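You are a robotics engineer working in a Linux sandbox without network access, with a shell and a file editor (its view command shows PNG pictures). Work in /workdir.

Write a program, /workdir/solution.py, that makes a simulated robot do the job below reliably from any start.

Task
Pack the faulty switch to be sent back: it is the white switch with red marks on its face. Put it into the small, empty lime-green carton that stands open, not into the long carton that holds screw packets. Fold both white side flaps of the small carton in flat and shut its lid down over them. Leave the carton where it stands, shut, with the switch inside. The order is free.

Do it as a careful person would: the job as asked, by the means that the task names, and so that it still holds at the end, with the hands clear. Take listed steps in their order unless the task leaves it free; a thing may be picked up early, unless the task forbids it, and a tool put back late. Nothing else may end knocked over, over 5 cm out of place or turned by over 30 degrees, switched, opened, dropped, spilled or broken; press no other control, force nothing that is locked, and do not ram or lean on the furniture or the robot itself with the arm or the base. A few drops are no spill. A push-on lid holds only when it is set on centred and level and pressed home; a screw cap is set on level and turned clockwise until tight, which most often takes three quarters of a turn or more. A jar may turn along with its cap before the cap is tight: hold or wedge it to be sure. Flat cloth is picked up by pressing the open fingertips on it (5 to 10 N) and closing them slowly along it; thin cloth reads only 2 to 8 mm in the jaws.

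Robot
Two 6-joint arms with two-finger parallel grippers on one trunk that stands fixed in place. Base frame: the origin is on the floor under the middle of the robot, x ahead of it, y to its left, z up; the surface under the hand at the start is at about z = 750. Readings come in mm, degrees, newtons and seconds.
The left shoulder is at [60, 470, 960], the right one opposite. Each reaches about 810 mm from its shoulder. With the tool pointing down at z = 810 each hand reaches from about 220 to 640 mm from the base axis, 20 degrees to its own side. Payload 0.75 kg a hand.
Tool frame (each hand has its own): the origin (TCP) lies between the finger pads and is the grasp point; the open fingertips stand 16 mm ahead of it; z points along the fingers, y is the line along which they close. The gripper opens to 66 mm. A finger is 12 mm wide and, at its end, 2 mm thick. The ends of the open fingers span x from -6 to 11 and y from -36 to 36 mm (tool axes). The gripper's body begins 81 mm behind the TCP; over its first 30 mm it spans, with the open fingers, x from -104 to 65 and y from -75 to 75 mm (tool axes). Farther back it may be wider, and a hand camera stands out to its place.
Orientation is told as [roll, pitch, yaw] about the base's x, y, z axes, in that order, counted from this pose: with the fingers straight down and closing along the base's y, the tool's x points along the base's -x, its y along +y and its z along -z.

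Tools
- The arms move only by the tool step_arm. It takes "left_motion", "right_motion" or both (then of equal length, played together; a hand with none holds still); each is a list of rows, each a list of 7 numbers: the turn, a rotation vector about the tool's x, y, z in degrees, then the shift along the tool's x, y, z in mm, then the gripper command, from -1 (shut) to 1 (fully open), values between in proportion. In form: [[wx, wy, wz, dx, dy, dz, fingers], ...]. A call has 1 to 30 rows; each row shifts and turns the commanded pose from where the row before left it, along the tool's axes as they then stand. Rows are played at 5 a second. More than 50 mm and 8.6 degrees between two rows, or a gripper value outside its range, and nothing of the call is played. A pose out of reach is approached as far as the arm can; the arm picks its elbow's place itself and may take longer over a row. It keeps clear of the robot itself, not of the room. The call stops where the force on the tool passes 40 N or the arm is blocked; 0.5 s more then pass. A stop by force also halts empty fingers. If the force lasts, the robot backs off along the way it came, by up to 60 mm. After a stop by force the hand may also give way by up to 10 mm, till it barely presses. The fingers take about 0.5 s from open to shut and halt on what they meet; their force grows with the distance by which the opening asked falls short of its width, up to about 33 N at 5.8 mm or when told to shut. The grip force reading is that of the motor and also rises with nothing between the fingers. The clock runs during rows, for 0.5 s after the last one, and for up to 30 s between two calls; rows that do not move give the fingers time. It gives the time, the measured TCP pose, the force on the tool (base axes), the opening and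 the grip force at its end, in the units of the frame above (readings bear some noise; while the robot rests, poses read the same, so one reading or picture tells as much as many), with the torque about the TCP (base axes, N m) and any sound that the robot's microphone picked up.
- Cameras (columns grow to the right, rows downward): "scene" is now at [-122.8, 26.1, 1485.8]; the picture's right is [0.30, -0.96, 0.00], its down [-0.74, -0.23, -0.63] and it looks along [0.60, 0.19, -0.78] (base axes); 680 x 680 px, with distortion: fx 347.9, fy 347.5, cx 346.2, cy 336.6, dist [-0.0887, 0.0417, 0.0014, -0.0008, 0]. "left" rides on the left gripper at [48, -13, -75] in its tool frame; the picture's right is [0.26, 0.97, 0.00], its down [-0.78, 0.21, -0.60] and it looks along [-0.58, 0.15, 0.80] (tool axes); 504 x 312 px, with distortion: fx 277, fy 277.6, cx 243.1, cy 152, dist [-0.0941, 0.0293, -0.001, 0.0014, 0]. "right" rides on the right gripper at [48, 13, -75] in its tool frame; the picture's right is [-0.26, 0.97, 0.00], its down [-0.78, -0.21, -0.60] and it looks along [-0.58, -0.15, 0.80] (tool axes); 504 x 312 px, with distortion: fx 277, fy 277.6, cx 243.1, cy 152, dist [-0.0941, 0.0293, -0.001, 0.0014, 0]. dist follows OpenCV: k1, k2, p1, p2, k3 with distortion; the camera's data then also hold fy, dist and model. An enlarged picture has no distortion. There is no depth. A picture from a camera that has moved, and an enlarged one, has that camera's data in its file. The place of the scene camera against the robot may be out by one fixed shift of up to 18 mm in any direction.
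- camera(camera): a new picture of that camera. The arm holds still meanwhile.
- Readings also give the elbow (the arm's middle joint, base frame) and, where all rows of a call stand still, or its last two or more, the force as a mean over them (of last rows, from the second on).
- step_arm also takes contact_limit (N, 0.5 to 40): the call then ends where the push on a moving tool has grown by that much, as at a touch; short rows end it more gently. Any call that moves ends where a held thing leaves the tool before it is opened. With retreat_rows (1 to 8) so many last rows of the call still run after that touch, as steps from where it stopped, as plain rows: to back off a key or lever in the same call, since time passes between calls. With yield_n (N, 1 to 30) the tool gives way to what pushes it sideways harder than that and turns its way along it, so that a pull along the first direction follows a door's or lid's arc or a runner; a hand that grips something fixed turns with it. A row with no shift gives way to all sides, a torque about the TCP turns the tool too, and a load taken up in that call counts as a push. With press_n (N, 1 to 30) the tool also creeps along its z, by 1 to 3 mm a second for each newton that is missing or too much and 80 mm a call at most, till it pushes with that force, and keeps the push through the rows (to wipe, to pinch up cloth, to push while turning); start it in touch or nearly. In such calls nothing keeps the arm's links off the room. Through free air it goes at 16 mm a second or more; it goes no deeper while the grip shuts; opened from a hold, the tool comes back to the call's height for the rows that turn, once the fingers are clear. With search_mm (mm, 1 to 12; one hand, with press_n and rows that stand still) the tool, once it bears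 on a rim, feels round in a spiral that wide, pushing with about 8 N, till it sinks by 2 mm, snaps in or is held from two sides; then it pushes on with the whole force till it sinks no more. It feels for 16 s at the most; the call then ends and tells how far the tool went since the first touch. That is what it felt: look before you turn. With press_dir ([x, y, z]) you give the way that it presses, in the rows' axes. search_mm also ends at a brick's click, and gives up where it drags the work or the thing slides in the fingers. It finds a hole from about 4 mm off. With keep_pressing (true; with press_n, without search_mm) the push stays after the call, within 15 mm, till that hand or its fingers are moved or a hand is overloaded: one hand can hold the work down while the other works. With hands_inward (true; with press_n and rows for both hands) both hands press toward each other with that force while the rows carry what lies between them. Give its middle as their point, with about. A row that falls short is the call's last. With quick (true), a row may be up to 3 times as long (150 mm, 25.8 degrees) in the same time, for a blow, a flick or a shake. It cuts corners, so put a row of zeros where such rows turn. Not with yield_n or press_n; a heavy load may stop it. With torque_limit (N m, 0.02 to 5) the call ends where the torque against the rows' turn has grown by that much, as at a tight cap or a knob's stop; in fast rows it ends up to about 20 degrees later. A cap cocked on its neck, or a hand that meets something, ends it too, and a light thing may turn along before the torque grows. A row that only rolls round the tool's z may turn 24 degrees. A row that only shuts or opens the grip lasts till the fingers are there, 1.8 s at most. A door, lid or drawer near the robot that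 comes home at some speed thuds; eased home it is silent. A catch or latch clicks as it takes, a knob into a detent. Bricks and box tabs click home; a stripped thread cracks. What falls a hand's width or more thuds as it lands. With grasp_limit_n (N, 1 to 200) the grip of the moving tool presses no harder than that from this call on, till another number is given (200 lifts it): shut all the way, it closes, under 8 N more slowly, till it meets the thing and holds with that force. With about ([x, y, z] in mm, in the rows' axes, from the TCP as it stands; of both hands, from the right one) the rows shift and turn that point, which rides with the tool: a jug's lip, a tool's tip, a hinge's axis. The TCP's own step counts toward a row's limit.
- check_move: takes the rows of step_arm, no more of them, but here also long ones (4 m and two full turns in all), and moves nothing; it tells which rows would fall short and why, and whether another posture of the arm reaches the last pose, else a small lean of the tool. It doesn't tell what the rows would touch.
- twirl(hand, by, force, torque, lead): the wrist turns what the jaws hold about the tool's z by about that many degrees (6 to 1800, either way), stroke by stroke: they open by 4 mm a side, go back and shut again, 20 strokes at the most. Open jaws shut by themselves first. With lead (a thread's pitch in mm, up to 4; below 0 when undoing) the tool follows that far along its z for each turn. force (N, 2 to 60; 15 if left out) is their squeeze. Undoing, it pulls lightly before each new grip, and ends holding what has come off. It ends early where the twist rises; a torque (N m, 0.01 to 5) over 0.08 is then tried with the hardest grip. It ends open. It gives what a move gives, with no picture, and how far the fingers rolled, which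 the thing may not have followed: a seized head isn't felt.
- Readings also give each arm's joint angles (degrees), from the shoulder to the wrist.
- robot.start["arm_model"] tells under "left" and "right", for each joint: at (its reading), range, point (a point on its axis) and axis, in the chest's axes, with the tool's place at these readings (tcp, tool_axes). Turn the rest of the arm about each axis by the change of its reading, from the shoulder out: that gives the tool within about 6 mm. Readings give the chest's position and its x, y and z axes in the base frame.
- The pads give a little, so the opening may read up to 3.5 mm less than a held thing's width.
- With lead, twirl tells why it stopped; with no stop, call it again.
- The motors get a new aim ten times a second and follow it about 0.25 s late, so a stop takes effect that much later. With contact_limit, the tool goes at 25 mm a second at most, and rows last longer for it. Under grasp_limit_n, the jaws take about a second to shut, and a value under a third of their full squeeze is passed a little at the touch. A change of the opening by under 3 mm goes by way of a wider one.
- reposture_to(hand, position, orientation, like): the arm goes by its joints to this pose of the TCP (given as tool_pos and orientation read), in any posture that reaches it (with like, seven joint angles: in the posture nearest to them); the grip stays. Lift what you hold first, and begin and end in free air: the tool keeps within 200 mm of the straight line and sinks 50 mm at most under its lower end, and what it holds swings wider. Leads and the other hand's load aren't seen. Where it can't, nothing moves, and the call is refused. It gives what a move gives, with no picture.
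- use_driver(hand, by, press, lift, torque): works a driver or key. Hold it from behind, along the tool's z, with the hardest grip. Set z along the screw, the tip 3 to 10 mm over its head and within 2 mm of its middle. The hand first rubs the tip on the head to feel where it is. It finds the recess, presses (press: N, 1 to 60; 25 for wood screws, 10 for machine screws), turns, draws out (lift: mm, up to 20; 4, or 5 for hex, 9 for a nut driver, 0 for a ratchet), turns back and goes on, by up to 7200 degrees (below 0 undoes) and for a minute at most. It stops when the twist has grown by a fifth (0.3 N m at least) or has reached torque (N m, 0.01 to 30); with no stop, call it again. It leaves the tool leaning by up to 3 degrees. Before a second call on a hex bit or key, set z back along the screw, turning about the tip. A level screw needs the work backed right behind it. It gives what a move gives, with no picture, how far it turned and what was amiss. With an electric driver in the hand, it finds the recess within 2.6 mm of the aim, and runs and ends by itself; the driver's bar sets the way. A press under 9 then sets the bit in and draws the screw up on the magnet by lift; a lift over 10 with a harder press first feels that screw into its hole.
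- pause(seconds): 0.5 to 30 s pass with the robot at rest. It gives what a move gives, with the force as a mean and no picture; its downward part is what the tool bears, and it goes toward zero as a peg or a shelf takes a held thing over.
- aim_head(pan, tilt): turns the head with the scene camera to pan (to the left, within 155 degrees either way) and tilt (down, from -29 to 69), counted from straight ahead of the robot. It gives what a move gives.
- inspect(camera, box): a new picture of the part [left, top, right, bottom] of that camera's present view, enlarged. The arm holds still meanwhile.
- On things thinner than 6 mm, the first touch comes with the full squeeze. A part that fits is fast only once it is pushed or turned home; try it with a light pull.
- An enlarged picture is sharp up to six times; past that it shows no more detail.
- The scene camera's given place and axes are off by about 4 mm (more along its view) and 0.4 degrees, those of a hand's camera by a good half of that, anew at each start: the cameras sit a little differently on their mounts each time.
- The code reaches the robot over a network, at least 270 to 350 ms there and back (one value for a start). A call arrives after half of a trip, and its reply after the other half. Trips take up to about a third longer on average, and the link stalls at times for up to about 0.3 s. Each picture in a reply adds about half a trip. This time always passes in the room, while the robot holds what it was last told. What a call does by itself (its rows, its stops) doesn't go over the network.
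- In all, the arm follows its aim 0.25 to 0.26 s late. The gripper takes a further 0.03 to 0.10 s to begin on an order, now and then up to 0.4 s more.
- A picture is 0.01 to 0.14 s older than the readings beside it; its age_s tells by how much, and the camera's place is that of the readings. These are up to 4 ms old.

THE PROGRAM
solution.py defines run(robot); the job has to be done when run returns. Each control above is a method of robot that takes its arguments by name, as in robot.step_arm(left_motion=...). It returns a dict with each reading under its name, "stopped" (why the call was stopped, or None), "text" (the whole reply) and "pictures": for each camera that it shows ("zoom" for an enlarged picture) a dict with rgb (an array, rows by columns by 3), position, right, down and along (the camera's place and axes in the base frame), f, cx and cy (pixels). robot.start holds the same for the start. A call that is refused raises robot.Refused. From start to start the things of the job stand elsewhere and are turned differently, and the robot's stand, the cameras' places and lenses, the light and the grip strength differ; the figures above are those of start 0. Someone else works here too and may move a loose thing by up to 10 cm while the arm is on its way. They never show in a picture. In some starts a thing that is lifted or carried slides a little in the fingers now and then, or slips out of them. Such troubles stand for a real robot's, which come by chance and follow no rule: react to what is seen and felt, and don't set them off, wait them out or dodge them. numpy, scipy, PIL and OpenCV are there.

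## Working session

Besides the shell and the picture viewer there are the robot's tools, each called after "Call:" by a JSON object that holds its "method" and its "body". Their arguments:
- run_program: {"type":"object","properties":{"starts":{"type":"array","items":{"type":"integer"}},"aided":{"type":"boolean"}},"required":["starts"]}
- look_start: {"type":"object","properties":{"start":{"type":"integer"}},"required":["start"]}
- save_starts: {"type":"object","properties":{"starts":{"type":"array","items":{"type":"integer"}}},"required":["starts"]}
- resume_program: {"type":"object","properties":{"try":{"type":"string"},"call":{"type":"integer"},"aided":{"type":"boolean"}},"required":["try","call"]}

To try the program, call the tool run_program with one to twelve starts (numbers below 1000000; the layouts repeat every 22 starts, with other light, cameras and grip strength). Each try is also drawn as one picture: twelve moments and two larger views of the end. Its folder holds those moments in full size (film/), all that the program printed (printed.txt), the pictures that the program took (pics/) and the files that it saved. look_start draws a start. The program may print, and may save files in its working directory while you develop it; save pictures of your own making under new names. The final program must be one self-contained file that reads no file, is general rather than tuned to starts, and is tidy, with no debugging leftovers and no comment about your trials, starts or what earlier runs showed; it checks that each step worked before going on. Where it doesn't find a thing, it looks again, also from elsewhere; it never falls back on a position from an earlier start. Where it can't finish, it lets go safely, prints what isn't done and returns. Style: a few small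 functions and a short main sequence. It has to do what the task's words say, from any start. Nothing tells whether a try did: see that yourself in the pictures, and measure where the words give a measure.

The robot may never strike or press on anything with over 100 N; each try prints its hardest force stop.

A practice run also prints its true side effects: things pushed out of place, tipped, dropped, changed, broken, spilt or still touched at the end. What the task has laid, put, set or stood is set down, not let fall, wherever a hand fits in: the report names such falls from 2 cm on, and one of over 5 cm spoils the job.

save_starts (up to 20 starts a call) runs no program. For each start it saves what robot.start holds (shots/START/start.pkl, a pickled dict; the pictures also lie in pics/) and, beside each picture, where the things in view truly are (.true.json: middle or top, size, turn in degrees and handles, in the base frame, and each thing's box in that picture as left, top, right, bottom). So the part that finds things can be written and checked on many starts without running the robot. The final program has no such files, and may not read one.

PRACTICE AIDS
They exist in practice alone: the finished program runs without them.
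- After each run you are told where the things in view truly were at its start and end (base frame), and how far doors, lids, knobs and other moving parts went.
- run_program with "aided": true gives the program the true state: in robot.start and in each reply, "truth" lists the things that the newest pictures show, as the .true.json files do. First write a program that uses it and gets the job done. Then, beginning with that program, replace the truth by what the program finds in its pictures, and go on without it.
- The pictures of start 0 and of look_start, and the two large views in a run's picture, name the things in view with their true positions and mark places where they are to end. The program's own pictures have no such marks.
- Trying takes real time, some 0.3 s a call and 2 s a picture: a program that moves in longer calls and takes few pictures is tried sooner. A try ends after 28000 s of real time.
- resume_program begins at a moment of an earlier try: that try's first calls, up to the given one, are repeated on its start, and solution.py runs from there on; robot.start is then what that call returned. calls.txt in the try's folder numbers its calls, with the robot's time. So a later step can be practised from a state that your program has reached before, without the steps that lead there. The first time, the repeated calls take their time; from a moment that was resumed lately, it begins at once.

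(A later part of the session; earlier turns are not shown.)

Call:
{"method": "run_program", "body": {"starts": [46,48,45], "aided": true}}

```text
start 46: the program ran to its end; ended at 149 s after 75 calls; force stops 0; side effects: empty carton was pushed out of place; picture: runs/014_start46/film.png
truly, at the start (base frame, mm): red-crossed returned switch middle [254.0, -483.0, 758.0], turned -30.0 degrees; small lime carton middle [360.0, -111.0, 782.0], turned -75.0 degrees; small lime carton left flap middle [336.0, 7.0, 838.0], turned to 130.0 degrees (shut 0.0, open 175.0); small lime carton right flap middle [398.0, -225.0, 838.0], turned to 130.0 degrees (shut 0.0, open 175.0); small lime carton lid middle [463.0, -84.0, 870.0], turned to 130.2 degrees (shut 0.0, open 170.0); blue bottle cap middle [345.0, 111.0, 758.0], turned -90.0 degrees; clear wrapper middle [554.0, 116.0, 755.0], its own corners [[495.0, 136.0, 753.0], [565.0, 54.0, 753.0], [614.0, 100.0, 755.0], [546.0, 177.0, 757.0]], 98% lying open; piano switch rocker middle [254.0, -483.0, 769.0], turned to 0.0 degrees (shut 0.0, open 10.0); clear wrapper middle [598.0, 11.0, 755.0], its own corners [[552.0, -14.0, 752.0], [626.0, -32.0, 764.0], [645.0, 32.0, 752.0], [567.0, 55.0, 754.0]], 95% lying open; clear wrapper middle [549.0, 214.0, 756.0], its own corners [[491.0, 188.0, 756.0], [597.0, 173.0, 753.0], [607.0, 239.0, 760.0], [502.0, 257.0, 753.0]], 100% lying open; blanking plate middle [454.0, -576.0, 768.0], turned 180.0 degrees; piano switch rocker middle [659.0, -66.0, 771.0], turned to 0.0 degrees (shut 0.0, open 10.0); blanking plate middle [518.0, -565.0, 782.0], turned -97.0 degrees; wrapped piano switch middle [659.0, -66.0, 761.0], turned -35.0 degrees; clear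 wrapper middle [672.0, 118.0, 756.0], its own corners [[660.0, 60.0, 766.0], [734.0, 118.0, 759.0], [682.0, 177.0, 753.0], [612.0, 120.0, 752.0]], 100% lying open; wrapped screw packet middle [616.0, -326.0, 757.0], its own corners [[634.0, -342.0, 757.0], [625.0, -304.0, 756.0], [597.0, -311.0, 757.0], [607.0, -348.0, 757.0]], 100% lying open
truly, at the end (base frame, mm): red-crossed returned switch middle [254.0, -483.0, 758.0], turned -30.0 degrees; small lime carton middle [289.0, -129.0, 782.0], turned -76.0 degrees; small lime carton left flap middle [280.0, -63.0, 813.0], turned to -0.0 degrees (shut 0.0, open 175.0); small lime carton right flap middle [312.0, -192.0, 813.0], turned to -0.0 degrees (shut 0.0, open 175.0); small lime carton lid middle [309.0, -124.0, 872.0], turned to 54.2 degrees (shut 0.0, open 170.0); piano switch rocker middle [254.0, -483.0, 769.0], turned to 0.0 degrees (shut 0.0, open 10.0); blanking plate middle [454.0, -576.0, 768.0], turned 180.0 degrees; spare phone middle [314.0, -618.0, 755.0], turned -82.0 degrees; blanking plate middle [518.0, -565.0, 782.0], turned -97.0 degrees; blanking plate middle [503.0, -573.0, 766.0], turned 37.0 degrees; blanking plate middle [505.0, -600.0, 765.0], turned -180.0 degrees; blanking plate middle [542.0, -561.0, 764.0], turned -97.0 degrees; green bottle cap middle [491.0, -638.0, 762.0], turned -90.0 degrees; earbud case lid middle [399.0, -718.0, 774.0], turned to -0.0 degrees (shut 0.0, open 100.0); red tester power switch middle [290.0, 755.0, 807.0], turned to -7.0 degrees (shut -7.0, open 7.0); fennel sachet middle [504.0, -639.0, 754.0], its own corners [[464.0, -604.0, 754.0], [464.0, -674.0, 754.0], [545.0, -674.0, 754.0], [545.0, -604.0, 754.0]], 100% lying open
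truly, parts that move: small lime carton left flap turns from 0 (shut) to 175 (open) degrees: 130 at the start, -0 to 130 on the way, -0 at the end; small lime carton right flap turns from 0 (shut) to 175 (open) degrees: 130 at the start, -0 to 130.2 on the way, -0 at the end; small lime carton lid turns from 0 (shut) to 170 (open) degrees: 130.2 at the start, 34.1 to 130.9 on the way, 54.2 at the end; piano switch rocker turns from 0 (shut) to 10 (open) degrees: 0 at the start, 0 to 0 on the way, 0 at the end; piano switch rocker turns from 0 (shut) to 10 (open) degrees: 0 at the start, 0 to 0 on the way, 0 at the end; piano switch rocker turns from 0 (shut) to 10 (open) degrees: 0 at the start, 0 to 0 on the way, 0 at the end; earbud case lid turns from 0 (shut) to 100 (open) degrees: -0 at the start, -0 to -0 on the way, -0 at the end; red tester power switch turns from -7 (shut) to 7 (open) degrees: -7 at the start, -7 to -7 on the way, -7 at the end
Setback: the lid does not lie flat

start 48: the program ran to its end; ended at 152 s after 70 calls; force stops 1, the hardest at 40 N; side effects: empty carton was pushed out of place; picture: runs/014_start48/film.png
truly, at the start (base frame, mm): red-crossed returned switch middle [357.0, -210.0, 758.0], turned 174.0 degrees; small lime carton middle [389.0, -19.0, 782.0], turned -35.0 degrees; small lime carton left flap middle [295.0, 55.0, 838.0], turned to 130.0 degrees (shut 0.0, open 175.0); small lime carton right flap middle [491.0, -82.0, 838.0], turned to 130.0 degrees (shut 0.0, open 175.0); small lime carton lid middle [450.0, 68.0, 870.0], turned to 130.2 degrees (shut 0.0, open 170.0); piano switch rocker middle [357.0, -210.0, 769.0], turned to 0.0 degrees (shut 0.0, open 10.0); blue bottle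 cap middle [395.0, 238.0, 758.0], turned -90.0 degrees; clear wrapper middle [584.0, -125.0, 754.0], its own corners [[613.0, -182.0, 752.0], [630.0, -83.0, 752.0], [560.0, -67.0, 755.0], [535.0, -164.0, 752.0]], 98% lying open; clear wrapper middle [604.0, 166.0, 755.0], its own corners [[545.0, 186.0, 753.0], [615.0, 104.0, 753.0], [664.0, 150.0, 755.0], [596.0, 227.0, 757.0]], 98% lying open; clear wrapper middle [599.0, 264.0, 756.0], its own corners [[541.0, 238.0, 756.0], [647.0, 223.0, 753.0], [657.0, 289.0, 760.0], [552.0, 307.0, 753.0]], 100% lying open; clear wrapper middle [648.0, 61.0, 755.0], its own corners [[602.0, 36.0, 752.0], [676.0, 18.0, 764.0], [695.0, 82.0, 752.0], [617.0, 105.0, 754.0]], 95% lying open
truly, at the end (base frame, mm): red-crossed returned switch middle [357.0, -210.0, 758.0], turned 174.0 degrees; small lime carton middle [349.0, -84.0, 782.0], turned -36.0 degrees; small lime carton left flap middle [299.0, -40.0, 813.0], turned to 0.0 degrees (shut 0.0, open 175.0); small lime carton right flap middle [406.0, -118.0, 813.0], turned to 0.0 degrees (shut 0.0, open 175.0); small lime carton lid middle [359.0, -70.0, 869.0], turned to 50.9 degrees (shut 0.0, open 170.0); spare phone middle [364.0, -568.0, 755.0], turned -82.0 degrees; blanking plate middle [504.0, -526.0, 768.0], turned 180.0 degrees; earbud case lid middle [449.0, -668.0, 774.0], turned to -0.0 degrees (shut 0.0, open 100.0); blanking plate middle [568.0, -515.0, 782.0], turned -97.0 degrees; blanking plate middle [553.0, -523.0, 766.0], turned 37.0 degrees; earbud case middle [449.0, -667.0, 760.0], turned -42.0 degrees; blanking plate middle [555.0, -550.0, 765.0], turned -180.0 degrees; green bottle cap middle [541.0, -588.0, 762.0], turned -90.0 degrees; blue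 bottle cap middle [395.0, 238.0, 758.0], turned -90.0 degrees; fennel sachet middle [554.0, -589.0, 754.0], its own corners [[514.0, -554.0, 754.0], [514.0, -624.0, 754.0], [595.0, -624.0, 754.0], [595.0, -554.0, 754.0]], 100% lying open; blanking plate middle [592.0, -511.0, 764.0], turned -97.0 degrees
truly, parts that move: small lime carton left flap turns from 0 (shut) to 175 (open) degrees: 130 at the start, -0 to 130 on the way, 0 at the end; small lime carton right flap turns from 0 (shut) to 175 (open) degrees: 130 at the start, -0 to 130.2 on the way, 0 at the end; small lime carton lid turns from 0 (shut) to 170 (open) degrees: 130.2 at the start, 48.8 to 130.7 on the way, 50.9 at the end; piano switch rocker turns from 0 (shut) to 10 (open) degrees: 0 at the start, 0 to 0 on the way, 0 at the end; earbud case lid turns from 0 (shut) to 100 (open) degrees: -0 at the start, -0 to -0 on the way, -0 at the end; piano switch rocker turns from 0 (shut) to 10 (open) degrees: 0 at the start, 0 to 0 on the way, 0 at the end; piano switch rocker turns from 0 (shut) to 10 (open) degrees: 0 at the start, 0 to 0 on the way, 0 at the end; red tester power switch turns from -7 (shut) to 7 (open) degrees: -7 at the start, -7 to -7 on the way, -7 at the end
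Setback: the left arm was stopped in row 5 (left hand): the force on the tool passed its limit at 40 N (the readings are from after the stop); the commanded pose is now the measured one

start 45: the program ran to its end; ended at 152 s after 75 calls; force stops 0; side effects: empty carton was pushed out of place; picture: runs/014_start45/film.png
truly, at the start (base frame, mm): red-crossed returned switch middle [438.0, -184.0, 758.0], turned -64.0 degrees; small lime carton middle [375.0, 59.0, 782.0], turned -76.0 degrees; small lime carton left flap middle [353.0, 177.0, 838.0], turned to 130.0 degrees (shut 0.0, open 175.0); small lime carton right flap middle [410.0, -56.0, 838.0], turned to 130.0 degrees (shut 0.0, open 175.0); small lime carton lid middle [478.0, 84.0, 870.0], turned to 130.2 degrees (shut 0.0, open 170.0); piano switch rocker middle [438.0, -184.0, 769.0], turned to 0.0 degrees (shut 0.0, open 10.0); clear wrapper middle [534.0, -125.0, 754.0], its own corners [[563.0, -182.0, 752.0], [580.0, -83.0, 752.0], [510.0, -67.0, 755.0], [485.0, -163.0, 752.0]], 98% lying open; green card scrap middle [510.0, -16.0, 753.0], its own corners [[481.0, 0.0, 753.0], [516.0, -48.0, 753.0], [539.0, -32.0, 752.0], [504.0, 16.0, 754.0]], 100% lying open; blue bottle cap middle [345.0, 389.0, 758.0], turned -90.0 degrees; clear wrapper middle [554.0, 167.0, 755.0], its own corners [[495.0, 186.0, 753.0], [565.0, 104.0, 753.0], [614.0, 150.0, 755.0], [546.0, 228.0, 757.0]], 98% lying open; clear wrapper middle [549.0, 264.0, 756.0], its own corners [[491.0, 238.0, 756.0], [597.0, 223.0, 753.0], [607.0, 289.0, 760.0], [502.0, 307.0, 753.0]], 100% lying open; wrapped screw packet middle [616.0, -276.0, 757.0], its own corners [[634.0, -291.0, 757.0], [625.0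, -254.0, 756.0], [597.0, -261.0, 757.0], [607.0, -298.0, 757.0]], 100% lying open; wrapped screw packet middle [649.0, -195.0, 757.0], its own corners [[643.0, -172.0, 756.0], [628.0, -208.0, 756.0], [655.0, -219.0, 757.0], [668.0, -183.0, 757.0]], 100% lying open; piano switch rocker middle [667.0, -146.0, 771.0], turned to 0.0 degrees (shut 0.0, open 10.0); clear switch sleeve middle [660.0, -164.0, 761.0], its own corners [[660.0, -102.0, 762.0], [620.0, -215.0, 759.0], [658.0, -229.0, 759.0], [700.0, -116.0, 762.0]], 84% lying open; wrapped piano switch middle [667.0, -146.0, 761.0], turned -110.0 degrees
truly, at the end (base frame, mm): red-crossed returned switch middle [438.0, -184.0, 758.0], turned -64.0 degrees; small lime carton middle [321.0, 47.0, 782.0], turned -76.0 degrees; small lime carton left flap middle [311.0, 113.0, 813.0], turned to 0.0 degrees (shut 0.0, open 175.0); small lime carton right flap middle [343.0, -16.0, 813.0], turned to 0.0 degrees (shut 0.0, open 175.0); small lime carton lid middle [316.0, 46.0, 835.0], turned to 16.9 degrees (shut 0.0, open 170.0); blue bottle cap middle [345.0, 389.0, 758.0], turned -90.0 degrees; blanking plate middle [454.0, -526.0, 768.0], turned 180.0 degrees; spare phone middle [314.0, -568.0, 755.0], turned -82.0 degrees; blanking plate middle [518.0, -515.0, 782.0], turned -97.0 degrees; blanking plate middle [503.0, -523.0, 766.0], turned 37.0 degrees; blanking plate middle [506.0, -550.0, 765.0], turned -180.0 degrees; green bottle cap middle [491.0, -588.0, 762.0], turned -90.0 degrees; earbud case lid middle [399.0, -668.0, 774.0], turned to -0.0 degrees (shut 0.0, open 100.0); blanking plate middle [542.0, -511.0, 764.0], turned -96.0 degrees; earbud case middle [399.0, -666.0, 760.0], turned -42.0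 degrees; fennel sachet middle [505.0, -589.0, 754.0], its own corners [[464.0, -554.0, 754.0], [464.0, -624.0, 754.0], [545.0, -624.0, 754.0], [545.0, -554.0, 754.0]], 100% lying open
truly, parts that move: small lime carton left flap turns from 0 (shut) to 175 (open) degrees: 130 at the start, -0 to 130 on the way, 0 at the end; small lime carton right flap turns from 0 (shut) to 175 (open) degrees: 130 at the start, 0 to 130.2 on the way, 0 at the end; small lime carton lid turns from 0 (shut) to 170 (open) degrees: 130.2 at the start, 9.6 to 130.7 on the way, 16.9 at the end; piano switch rocker turns from 0 (shut) to 10 (open) degrees: 0 at the start, 0 to 0 on the way, 0 at the end; piano switch rocker turns from 0 (shut) to 10 (open) degrees: 0 at the start, 0 to 0 on the way, 0 at the end; earbud case lid turns from 0 (shut) to 100 (open) degrees: -0 at the start, -0 to -0 on the way, -0 at the end; piano switch rocker turns from 0 (shut) to 10 (open) degrees: 0 at the start, 0 to 0 on the way, 0 at the end; piano switch rocker turns from 0 (shut) to 10 (open) degrees: 0 at the start, 0 to 0 on the way, 0 at the end
Setback: the lid does not lie flat
```

```bash
cd /workdir && for s in 46 45; do grep -E "^play.*fold" runs/014_start$s/log.txt | grep -v "press<\|sight" | sed 's/ sw .*//; s/gap [0-9.]*//; s/fold<persist//' | cut -c6-150 | tail -$((s==46?34:14)); echo; done; grep "^fit" runs/014_start4[56]/log.txt | sed 's/\[[-0-9. inf]*\]$//' | grep -E "fit (1[1-9])"
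```

```text
r 24.9 travel<fold [335  15 901   2  -8  14] err [ 2.4 -1.6 -3.5] Fz -6.5    T [360 -111 782] -75 0 [130 130 130.2]
r 26.2 travel<fold [333  17 900   2  -8  14] err [ 0.2 -0.1 -4.9] Fz -7.1    T [360 -111 782] -75 0 [130 130 130.2]
r 27.5 travel<fold [333  18 901   2  -8  14] err [ 0.2  0.6 -3.4] Fz -3.0    T [360 -111 782] -75 0 [130 130 130.2]
r 28.7 travel<fold [333  17 904   2  -8  15] err [ 0.5  0.5 -0.2] Fz 3.4    T [360 -111 782] -75 0 [130 130 130.2]
r 30.8  [336   8 839   2  -7  14] err [0.7 0.1 4.5] Fz 4.5    T [360 -111 782] -75 0 [130 130 130.2]
r 32.9  [342 -15 855   3  -8  15] err [ 1.6 -0.5  1.3] Fz -0.7    T [360 -111 782] -75 0 [118.6 130 130.2]
r 34.8  [348 -36 867   2  -8  15] err [1.  0.8 0.5] Fz 0.2    T [360 -111 782] -75 0 [97.5 130 130.2]
r 36.7  [351 -58 865   2  -7  14] err [-1.3  0.2  2. ] Fz -1.4    T [360 -111 782] -75 0 [73 130.1 130.3]
r 38.6  [356 -76 853   2  -6  14] err [-0.3 -0.5  2.1] Fz -1.8    T [360 -111 782] -75 0 [49.1 130.1 130.3]
r 40.5  [359 -88 834   1  -5  14] err [-0.5 -1.5  0.4] Fz -2.9    T [360 -111 782] -75 0 [23.1 130.1 130.3]
r 41.8  [360 -89 827   1  -4  15] err [ 0.1 -0.4  1.3] Fz 6.2    T [360 -111 782] -75 0 [15 130.1 130.3]
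r 42.9  [361 -89 826   1  -4  15] err [ 0.5  0.4 -0.8] Fz 1.2    T [360 -111 782] -75 0 [14.4 130.1 130.4]
r 74.2 travel<fold [ 396 -234  905   -2    8   15] err [-0.6 -0.9  0.6] Fz 5.8    T [359 -111 782] -75 0 [-0 130.2 130.5]
r 76.3  [ 395 -223  834   -2    8   15] err [ 0.9 -0.2  0.2] Fz 6.4    T [359 -111 782] -75 0 [-0 130.2 130.5]
r 78.2  [ 390 -201  854   -2    8   14] err [ 1.5 -0.2 -0.3] Fz -8.7    T [359 -111 782] -75 0 [-0 120.7 130.5]
r 80.1  [ 384 -180  866   -2    8   15] err [ 0.8 -0.9 -0.8] Fz -0.9    T [359 -111 782] -75 0 [-0 98.8 130.6]
r 82.0  [ 377 -157  861   -2    7   15] err [-0.4 -0.1 -2. ] Fz -0.3    T [359 -111 782] -75 0 [-0 71.6 130.6]
r 83.9  [ 372 -141  851   -2    6   15] err [-0.6 -0.5 -0.2] Fz 0.6    T [359 -111 782] -75 0 [-0 47.8 130.6]
r 85.8  [ 370 -128  834   -1    5   15] err [0.5 0.9 0.7] Fz 1.7    T [359 -111 782] -75 0 [-0 23.5 130.7]
r 87.1  [ 369 -127  825   -1    4   15] err [ 0.  -0.4 -0.4] Fz 3.1    T [359 -111 782] -75 0 [-0 12.9 130.7]
r 88.3  [ 369 -125  827   -1    4   15] err [ 0.4  0.5 -0.1] Fz -1.7    T [359 -111 782] -75 0 [-0 12.6 130.7]
r 119.0 travel<fold [489 -76 934   0   5 105] err [ 2.  1. -1.] Fz -8.0    T [359 -112 782] -75 0 [-0 -0 130.9]
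r 121.1  [483 -75 865  -4   1 105] err [ 0.7 -0.1 -0.2] Fz -3.8    T [359 -112 782] -75 0 [-0 -0 130.9]
r 123.2  [462 -82 881  -8  -2 105] err [ 1.   0.3 -9.8] Fz -0.3    T [356 -112 783] -75 0 [-0 -0 127.2]
r 125.2  [438 -88 912  -8  -2 105] err [ 0.8  0.8 -0.2] Fz 4.2    T [350 -113 786] -75 3 [-0 -0 119.7]
r 127.2  [412 -96 925  -8  -2 105] err [1.6 0.1 0.6] Fz 3.2    T [333 -118 786] -76 3 [-0 -0 114]
r 129.1  [ 380 -104  924   -7   -2  105] err [ 0.4 -0.6  1. ] Fz 2.3    T [300 -127 784] -76 1 [-0 -0 112.3]
r 131.0  [ 353 -112  914   -7   -2  105] err [ 0.4 -1.1  1.4] Fz 2.1    T [291 -130 782] -76 0 [-0 -0 102.1]
r 132.9  [ 327 -117  896   -6   -2  104] err [-0.8  0.6  0.7] Fz -0.6    T [291 -130 782] -76 0 [-0 -0 87.7]
r 134.8  [ 310 -123  873   -5   -1  105] err [ 0.3 -0.7  1.9] Fz -0.2    T [291 -130 782] -76 0 [-0 -0 69.6]
r 136.8  [ 303 -125  848   -4    0  105] err [4.3 0.4 4.9] Fz 12.3    T [292 -129 785] -76 3 [-0 -0 44.2]
r 138.0  [ 304 -124  846   -3    0  105] err [6.7 1.6 9.3] Fz 19.0    T [293 -128 787] -76 5 [-0 -0 41.5]
r 139.7  [ 307 -122  844   -1    1  104] err [11.5  3.7 15.1] Fz 29.9    T [296 -127 791] -76 9 [-0 -0 35.5]

r 88.3  [384  29 825  -1   4  14] err [ 1.1 -0.4 -0.3] Fz -2.3    T [374 60 782] -76 0 [-0 14 130.6]
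r 89.3  [382  29 816  -1   4  14] err [ -0.8  -1.8 -10.6] Fz -1.9    T [374 60 782] -76 0 [-0 3 130.6]
l 122.4 travel<fold [501  80 937  -2  -7 -76] err [-2.2 -0.2  0.3] Fz -7.7    T [374 60 782] -76 0 [-0 -0 130.7]
l 124.5  [495  74 868  -6  -4 -76] err [ 0.2 -2.3  0.8] Fz -0.4    T [374 60 782] -76 0 [-0 -0 130.7]
l 126.3  [475  73 879  -8  -1 -76] err [ -0.3  -0.3 -11.2] Fz 0.8    T [369 59 783] -76 1 [-0 -0 126.9]
l 128.2  [451  68 908  -8  -1 -76] err [-0.1  0.4 -4.4] Fz 3.4    T [360 57 783] -76 0 [-0 -0 116.5]
l 130.1  [426  61 925  -8  -2 -76] err [0.5 0.3 1. ] Fz 4.1    T [346 54 784] -76 1 [-0 -0 110.4]
l 131.9  [395  54 924  -7  -2 -76] err [0.6 0.6 1.3] Fz 2.7    T [319 47 782] -76 0 [-0 -0 106.5]
l 133.8  [367  46 913  -7  -2 -76] err [ 0.5 -0.2  0.7] Fz 1.6    T [319 47 782] -76 0 [-0 -0 92.1]
l 135.6  [342  41 897  -6  -1 -76] err [-0.   0.6  1.5] Fz -0.2    T [319 47 782] -76 0 [-0 -0 74.6]
l 137.5  [324  37 871  -5  -1 -76] err [ 0.5  1.3 -0.1] Fz 0.3    T [319 47 782] -76 0 [-0 -0 52.3]
l 139.4  [313  34 847  -4  -1 -76] err [0.1 0.4 4.2] Fz 9.1    T [319 47 782] -76 0 [-0 -0 29]
l 140.4  [313  32 843  -4  -2 -76] err [ 1.5 -0.3  5.7] Fz 12.7    T [320 47 784] -76 1 [-0 -0 22.9]
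l 141.9  [311  32 830  -4  -1 -76] err [1.6 0.1 1.9] Fz 13.6    T [321 47 783] -76 1 [-0 -0 11.3]

runs/014_start45/log.txt:fit 11 125.0 [328.9  37.6 750.1] -75.9 [ 1.8 -0.  18.7] 
runs/014_start46/log.txt:fit 11 116.5 [ 298.1 -124.5  750.2] -76.1 [ 0.4  1.1 57.1] 
```

```bash
cd /workdir && ls && cat build.sh && wc -l src/*.py && cat src/a_base.py
```

```text
__pycache__
an1.py
an2.py
an3.py
an4.py
build.sh
exp
fitdev.py
lg.sh
mkreg.py
mont.py
pics
reg.py
runs
shots
solution.py
src
src_v1
src_v2
start0
t1.py
t2.py
t3.py
t4.py
t5.py
t6.py
t7.py
t8.py
t9.py
tab.py
#!/bin/bash
cd /workdir; cat src/[a-e]_*.py src/z_debug.py $@ > solution.py; python3 -m py_compile solution.py
  128 src/a_base.py
  302 src/b_see.py
  259 src/c_arm.py
  145 src/d_plan.py
  177 src/e_job.py
   41 src/z_debug.py
 1052 total
"""Put the red-marked switch into the small lime carton, fold its flaps in and shut its lid.

Lengths are in mm and angles in degrees. The carton's own frame stands on the table under its
middle, with x along its length and y towards the hinge of the lid. A hand pose is
[x, y, z, lean_x, lean_y, yaw]: the fingertips' place, how far they point away from straight
down, and the hand's turn about the vertical.
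"""
from contextlib import suppress
from dataclasses import dataclass, replace
from functools import cache
from itertools import product

import cv2
import numpy as np
from scipy.ndimage import map_coordinates
from scipy.optimize import least_squares
from scipy.spatial.transform import Rotation

TABLE = 750.0
UP = np.array([0.0, 0.0, 1.0])
WORK_X, WORK_Y = (170, 600), (-620, 620)


class Trouble(Exception):
    """A step that could not be done."""


def rotation(vector):
    return Rotation.from_rotvec(vector, degrees=True).as_matrix()


def turn_between(axes, other):
    """Rotation vector, in base axes, that takes axes to other."""
    return Rotation.from_matrix(other @ axes.T).as_rotvec(degrees=True)


def heading(angle):
    return np.array([np.cos(np.radians(angle)), np.sin(np.radians(angle)), 0.0])


def bearing(vector):
    return np.degrees(np.arctan2(vector[1], vector[0]))


def wrap(angle, period=360):
    return (angle + period / 2) % period - period / 2


# ---------------------------------------------------------------- the carton's shape

OTHER, WHITE, GREEN = range(3)
OUTER_COLOURS = [WHITE] + [GREEN, OTHER, GREEN] * 2 + [WHITE, WHITE, GREEN, GREEN]
FLAP_PANELS = (7, 8)
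LID = 2


@dataclass(frozen=True)
class Hinge:
    """A folding panel: the side it stands on, its crease's place and its length."""
    name: str
    side: np.ndarray
    offset: float
    height: float
    length: float

    def point(self, angle, radius, clear=0.0):
        """A point of the panel at this opening angle, or one that far clear of its outer face."""
        cos, sin = heading(angle)[:2]
        return (self.side * (self.offset - radius * cos + clear * sin)
                + UP * (self.height + radius * sin + clear * cos))


HINGES = [Hinge("the first side flap", heading(180), 99.6, 63.5, 69.7),
          Hinge("the second side flap", heading(0), 99.6, 63.5, 69.7),
          Hinge("the lid", heading(90), 62.0, 65.3, 126.5)]


@dataclass(frozen=True)
class Carton:
    origin: np.ndarray
    axes: np.ndarray
    angles: tuple = (130.0, 130.0, 130.0)

    def world(self, points):
        return np.asarray(points) @ self.axes.T + self.origin

    def local(self, points):
        return (np.asarray(points) - self.origin) @ self.axes

    def contains(self, point):
        return (abs(self.local(point)[:2]) < (97, 60)).all()

    def is_flat(self, part):
        return self.angles[part] < (3.5 if part == LID else 12)

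    def opened(self, part, angle):
        return replace(self, angles=tuple(angle if i == part else a for i, a in enumerate(self.angles)))

    def turned(self, angle):
        return replace(self, axes=rotation(angle * UP) @ self.axes)

    def apart(self, other):
        """How far the walls of the two stand from each other at most."""
        return np.linalg.norm((self.panels() - other.panels())[0], axis=1).max()

    def panels(self):
        """Corners of floor, wall prints, flaps, lid and tuck lip, anticlockwise as seen from outside."""
        x, y = heading(0), heading(90)
        foot, rim = (np.array([(side * along, side * -62, height) for side in (1, -1) for along in (-100, split, 100)])
                     for split, height in ((18, 0), (25, 64.3)))
        quads = [foot[[5, 3, 2, 0]] + UP] + [[foot[i], foot[i - 5], rim[i - 5], rim[i]] for i in range(6)]
        for flap, angle in zip(HINGES[:LID], self.angles):
            root, edge = flap.point(angle, 0), flap.point(angle, flap.length)
            quads.append([root - 59 * y, root + 61 * y, edge + 58 * y, edge - 26.7 * y])
        for half, near, far in ((100.3, (0, 1.2), (126, 1.2)), (94.5, (123, 0), (123, -21.4))):
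            a, b = (HINGES[LID].point(self.angles[LID], *p) for p in (near, far))
            quads.append([a + half * x, a - half * x, b - half * x, b + half * x])
        return self.world(quads)

    def surface(self):
        """Points spread over everything but the floor."""
        points = []
        for a, b, c, d in self.panels()[1:]:
            counts = [int(np.linalg.norm(side) / 13) + 2 for side in (b - a, d - a)]
            points += list(np.linspace(np.linspace(a, b, counts[0]), np.linspace(d, c, counts[0]), counts[1]))
        return np.vstack(points)
```

```bash
cd /workdir && cat src/b_see.py
```

```text
# ---------------------------------------------------------------- seeing

class View:
    """An undistorted picture and its camera."""

    def __init__(self, picture):
        self.lens = np.array([[picture["f"], 0, picture["cx"]],
                              [0, picture.get("fy", picture["f"]), picture["cy"]], [0, 0, 1]])
        rgb = cv2.undistort(np.asarray(picture["rgb"]), self.lens, np.array(picture.get("dist", [0.0] * 5)))
        self.rgb = cv2.GaussianBlur(rgb.astype(np.float32), (0, 0), 0.7)
        self.position = np.array(picture["position"], float)
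        self.axes = np.array([picture["right"], picture["down"], picture["along"]], float).T
        self.hidden = np.zeros(rgb.shape[:2], np.uint8)
        self.pale = self.rgb.min(2)
        self.lime = self.rgb[..., 1] - self.rgb[..., [0, 2]].max(2)

    def project(self, points):
        seen = (points - self.position) @ self.axes @ self.lens.T
        return seen[..., :2] / np.maximum(seen[..., 2:], 1.0)

    def rays(self, pixels):
        return np.c_[pixels, np.ones(len(pixels))] @ np.linalg.inv(self.lens).T @ self.axes.T

    def shows(self, pixels):
        return sample(1 - self.hidden, pixels, order=0, mode="constant") > 0

    def colours(self):
        """How much each pixel looks like white card and like lime print, from 0 to 1."""
        top = self.rgb.max(2) + 8
        bright = np.clip((self.pale / np.percentile(self.pale, 99) - 0.3) / 0.25, 0, 1)
        plain = np.clip((self.pale / top - 0.62) / 0.12, 0, 1)
        return np.dstack([bright * plain, np.clip((self.lime / top - 0.1) / 0.12, 0, 1)])

    def from_above(self, low, high, height, scale=1.0):
        """The level plane at this height as a map, its columns along x and its rows along y."""
        x, y = np.meshgrid(np.arange(low[0], high[0], 1 / scale), np.arange(low[1], high[1], 1 / scale))
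        pixels = self.project(np.dstack([x, y, np.full_like(x, height)])).astype(np.float32)
        return cv2.remap(self.rgb, pixels[..., 0], pixels[..., 1], cv2.INTER_LINEAR)


def sample(image, pixels, order=1, mode="nearest"):
    return map_coordinates(image, [pixels[..., 1], pixels[..., 0]], order=order, mode=mode)


def trace(view, panels, pixels):
    """Colour and depth of the carton's nearest panel at these pixels."""
    rays = view.rays(pixels)
    corners = panels - view.position
    rims = np.cross(corners, np.roll(corners, -1, 1))
    colour, depth = np.full(len(rays), OTHER), np.full(len(rays), np.inf)
    for corner, rim, outer in zip(corners[:, 0], rims, OUTER_COLOURS):
        normal = rim.sum(0)
        facing = normal @ corner
        distance = facing / (rays @ normal + 1e-9)
        hit = (rays @ rim.T * facing > 0).all(1) & (distance < depth)
        colour[hit], depth[hit] = outer if facing < 0 else WHITE, distance[hit]
    return colour, depth


def match_carton(view, guesses, span, cell):
    """Slide each guess's outline over the picture by up to span pixels; the best come first."""
    colours = view.colours()
    colours[..., 0] -= 0.35
    colours[view.hidden > 0] = 0
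    small = cv2.resize(colours, None, fx=1 / cell, fy=1 / cell, interpolation=cv2.INTER_AREA)
    slide, margin = int(span / cell), 80
    small = np.pad(small, ((margin, margin), (margin, margin), (0, 0)))
    found = []
    for guess in guesses:
        panels = guess.panels()
        cells = view.project(panels).reshape(-1, 2) / cell
        left, top = np.maximum(cells.min(0) - 3, slide - margin).astype(int)
        right, bottom = np.minimum(cells.max(0) + 4, np.array(small.shape[1::-1]) - margin - slide).astype(int)
        if right <= left or bottom <= top:
            continue
        grid = np.dstack(np.meshgrid(np.arange(left, right), np.arange(top, bottom)))
        colour = trace(view, panels, (grid.reshape(-1, 2) + 0.5) * cell - 0.5)[0].reshape(grid.shape[:2])
        white, green = colour == WHITE, colour == GREEN
        around = cv2.dilate(white.astype(np.uint8), np.ones((5, 5))) > 0
        pattern = np.dstack([white * 1.0 - (around & ~white), green * 1.5 - white])
        window = small[top + margin - slide:bottom + margin + slide, left + margin - slide:right + margin + slide]
        scores = cv2.matchTemplate(window, pattern.astype(np.float32), cv2.TM_CCORR)
        _, score, _, best = cv2.minMaxLoc(scores / np.sqrt((pattern ** 2).sum()))
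        middle = guess.origin + 65 * UP
        ray = view.rays([view.project(middle) + (np.array(best) - slide) * cell])[0]
        origin = view.position + ray * (middle[2] - view.position[2]) / ray[2] - 65 * UP
        found.append((score, replace(guess, origin=origin)))
    return [carton for _, carton in sorted(found, key=lambda item: -item[0])]


def edge_on(view, panel):
    normal, sight = np.cross(panel[1] - panel[0], panel[3] - panel[0]), panel[0] - view.position
    return abs(normal @ sight) < 0.12 * np.linalg.norm(normal) * np.linalg.norm(sight)


def edge_points(panels, spots):
    panel, corner, share = spots
    return panels[panel, corner] * (1 - share[:, None]) + panels[panel, (corner + 1) % 4] * share[:, None]


def find_edges(view, carton, reach):
    """Spots on the carton's visible outlines, their normals, and the edges found along these.

    Also tells which edges are strong, and which have to show because the colour changes there.
    """
    panels = carton.panels()
    telling = [i for i in range(1, len(panels)) if not (i in FLAP_PANELS and edge_on(view, panels[i]))]
    spots = [g.ravel() for g in np.meshgrid(telling, np.arange(4), np.linspace(0.06, 0.94, 12))]
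    points = edge_points(panels, spots)
    pixels = view.project(points)
    along = view.project(edge_points(panels, spots[:2] + [spots[2] + 0.05])) - pixels
    length = np.linalg.norm(along, axis=1) + 1e-9
    normal = along[:, ::-1] * [-1, 1] / length[:, None]
    (before, near), (after, far) = (trace(view, panels, pixels + step * normal) for step in (-2, 2))
    in_front = trace(view, panels, pixels)[1] > (points - view.position) @ view.axes[:, 2] - 1
    white = (before == WHITE) | (after == WHITE)
    gap = np.maximum(near, far) > np.minimum(near, far) + 15
    wide = np.equal([trace(view, panels, pixels + step * normal)[0] for step in (-5, 5)], [before, after]).all(0)
    keep = (((before != after) | (white & gap)) & in_front & wide & view.shows(pixels)
            & (length > 0.3 * np.median(length)))
    colour = np.where(white, WHITE, GREEN)
    rising = (1 * (after == colour) - (before == colour))[keep, None]
    pixels, normal = pixels[keep], normal[keep]
    steps = np.arange(-reach - 1, reach + 1.1, 0.5)
    line = pixels[:, None] + steps[:, None] * normal[:, None]
    profile = np.where(white[keep, None], sample(view.pale, line), sample(view.lime, line))
    rise = (profile[:, 4:] - profile[:, :-4]) * view.shows(line[:, 2:-2])
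    contrast = np.where(rising, rising * rise, abs(rise))
    best = (contrast * np.exp(-0.5 * (steps[2:-2] / reach) ** 2)).argmax(1)
    rows = np.arange(len(best))
    return [s[keep] for s in spots], normal, line[rows, best + 2], contrast[rows, best] > 8, rising[:, 0] != 0


def fit_carton(view, guess, reaches, slack):
    """Fit the carton's outlines to the picture; gives the support for the fit, and the carton.

    slack tells how far height, tilt and hinge angles may differ from the guess. Support is the
    count of outline spots seen in place, less a price for each one missing.
    """
    height, tilt, angle = slack
    spread = np.array([300, 300, height, tilt, tilt, 100, angle, angle, angle])

    def varied(change):
        return Carton(guess.origin + change[:3], rotation(change[3:6]) @ guess.axes,
                      tuple(guess.angles + change[6:]))

    def misfit(change):
        return ((view.project(edge_points(varied(change).panels(), spots)) - found) * normal).sum(1) * strong

    def cost(change):
        miss = misfit(change)
        return np.r_[miss / (1 + (miss / (0.7 + reach / 5)) ** 2) ** 0.4, change / spread]

    change = np.zeros(9)
    for reach in reaches:
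        spots, normal, found, strong, due = find_edges(view, varied(change), reach)
        if strong.sum() < 20:
            return -np.inf, guess
        change = least_squares(cost, change, max_nfev=8).x
    return np.where(strong & (abs(misfit(change)) < 1.3), 1, -0.5 - due).sum(), varied(change)


def best_fit(view, guesses, reaches, slack):
    """The best supported fit, in doubt with the first guess's angles; None if none is borne out."""
    def merit(fit):
        return fit[0] - min(15, abs(np.subtract(fit[1].angles, guesses[0].angles)).max())

    fits = [fit_carton(view, guess, reaches, slack) for guess in guesses]
    support, carton = max(fits, key=merit, default=(0, None))
    note("fit", view, support, carton, [f[0] for f in fits])
    return carton if support > 45 else None


def locate_carton(view, shapes, slack):
    """The carton close to where these guesses have it, in a picture that shows it large."""
    guesses = list(shapes)
    for shape in shapes:
        guesses += match_carton(view, [shape.turned(yaw) for yaw in range(-12, 13, 4)], 60, 4)[:2]
    return best_fit(view, guesses, (14, 9, 5, 3), slack)


SWITCH_HEIGHT = 17.0
MARK = 22.6 + 7.5j
MARKS = np.array([MARK, MARK.conjugate(), -MARK, -MARK.conjugate()])
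FACE = np.array([complex(x, y) for x, y in product(np.linspace(-27, 27, 28), np.linspace(-11, 11, 12))])


@dataclass(frozen=True)
class Switch:
    """The middle of its underside and the direction of its length."""
    foot: np.ndarray
    yaw: float


def at(image, places):
    """Values of a map at places written as complex numbers."""
    return sample(image, np.stack([places.real, places.imag], -1))


def find_marked_plate(view, low, high, sized=False):
    """The white plate with a red cross in each corner, if it lies face up between these corners.

    With sized, its height comes from how large it looks instead of from the table's.
    """
    rgb = view.from_above(low, high, TABLE + SWITCH_HEIGHT) / np.percentile(view.pale, 99.8)
    rgb = cv2.GaussianBlur(rgb, (0, 0), 1.8)
    red, pale = rgb[..., 0] - rgb[..., 1:].max(2), rgb.min(2)
    peaks = (red == cv2.dilate(red, np.ones((9, 9)))) & (red - cv2.blur(red, (15, 15)) > 0.02) & (pale > 0.2)
    spots = np.argwhere(peaks) @ [1j, 1]
    first, second = np.nonzero(np.triu(abs(abs(spots[:, None] - spots) / abs(2 * MARK) - 1) < 0.13))
    if not len(first):
        return None
    middles = np.tile((spots[first] + spots[second]) / 2, 2)
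    turns = np.concatenate([(spots[first] - spots[second]) / (2 * mark) for mark in MARKS[:2]])
    faces = middles[:, None] + turns[:, None] * FACE
    pattern = np.exp(-0.5 * (abs(FACE[:, None] - MARKS) / 3) ** 2).sum(1)
    likeness = standardised(at(red, faces)) @ standardised(pattern)
    likeness[np.percentile(at(pale, faces), 25, axis=1) < 0.3] = 0
    best = likeness.argmax()
    if likeness[best] < 0.78:
        return None
    marks = middles[best] + turns[best] * MARKS
    patch = np.array([complex(*p) for p in product(range(-5, 6), repeat=2) if np.hypot(*p) < 5.5])
    for _ in range(3):
        redness = at(red, marks[:, None] + patch)
        weight = np.maximum(redness - np.median(redness, 1)[:, None], 1e-9)
        marks = marks + weight @ patch / weight.sum(1)
    turn = np.vdot(MARKS, marks) / np.vdot(MARKS, MARKS)
    top = np.array([low[0] + marks.mean().real, low[1] + marks.mean().imag, TABLE + SWITCH_HEIGHT])
    top = view.position + (top - view.position) / abs(turn) if sized else top
    return Switch(top - SWITCH_HEIGHT * UP, np.degrees(np.angle(turn)))


def standardised(values):
    values = values - values.mean(-1, keepdims=True)
    return values / (np.linalg.norm(values, axis=-1, keepdims=True) + 1e-9)


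class Head:
    """The scene camera and its latest sight of the carton, which also tells the camera's height."""

    def __init__(self, robot):
        self.robot = robot
        self.error = np.zeros(3)
        self.carton = None
        self.wide = None

    def corrected(self, picture):
        view = View(picture)
        view.position -= self.error
        return view

    def look(self, pan):
        self.robot.aim_head(pan=pan, tilt=55)
        self.wide = self.corrected(self.robot.camera(camera="scene")["pictures"]["scene"])
        return self.wide

    def zoom(self, point, half):
        size = np.array(self.wide.hidden.shape[::-1])
        middle = np.clip(self.wide.project(point), half, size - half)
        box = [int(v) for v in (*(middle - half), *(middle + half))]
        return self.corrected(self.robot.inspect(camera="scene", box=box)["pictures"]["zoom"])

    def search_carton(self, shapes, pan):
        """Look for a carton of one of these shapes all over the work area."""
        view, matches = self.look(pan), []
        for shape in shapes:
            guesses = [Carton(np.array([x, y, TABLE]), rotation(yaw * UP), shape.angles)
                       for x, y, yaw in product((280, 420), range(-420, 421, 120), range(0, 360, 10))]
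            matches += match_carton(view, guesses, 36, 3)[:12]
        return best_fit(view, matches, (6, 4, 2), (12, 0.3, 1))

    def find_carton(self, part=None):
        """Find the carton where it last stood, or else anywhere; part is a panel that may have turned."""
        first = self.carton is None
        shapes = [Carton(np.zeros(3), np.eye(3)) if first else self.carton]
        if part is not None:
            shapes += [self.carton.opened(part, angle) for angle in (0, 25, 60, 100, 160)]
        for pan in (None, 0, 20, -20):
            near = self.carton if pan is None else self.search_carton(shapes, pan)
            if near:
                view = self.zoom(near.origin + 80 * UP, 90)
                guesses = [replace(near, angles=shape.angles) for shape in shapes]
                seen = locate_carton(view, guesses, (15 if first else 0.3, 0.1, 5))
                if seen:
                    error = (seen.origin[2] - TABLE) * UP
                    self.error += error * first
                    angles = tuple(0 if seen.is_flat(i) else angle for i, angle in enumerate(seen.angles))
                    self.carton = Carton(seen.origin - error, rotation(bearing(seen.axes[:, 0]) * UP), angles)
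                    return self.carton
        raise Trouble("the small carton was not found")

    def find_switch(self):
        """Go over the work area in enlarged pictures, beginning beside the carton."""
        for y in sorted(range(-450, 451, 300), key=lambda y: abs(y + 150 - self.carton.origin[1])):
            view = self.zoom(np.array([370, y, TABLE]), 100)
            switch = find_marked_plate(view, (WORK_X[0], y - 200), (WORK_X[1], y + 200))
            if switch:
                return switch
        return None
```

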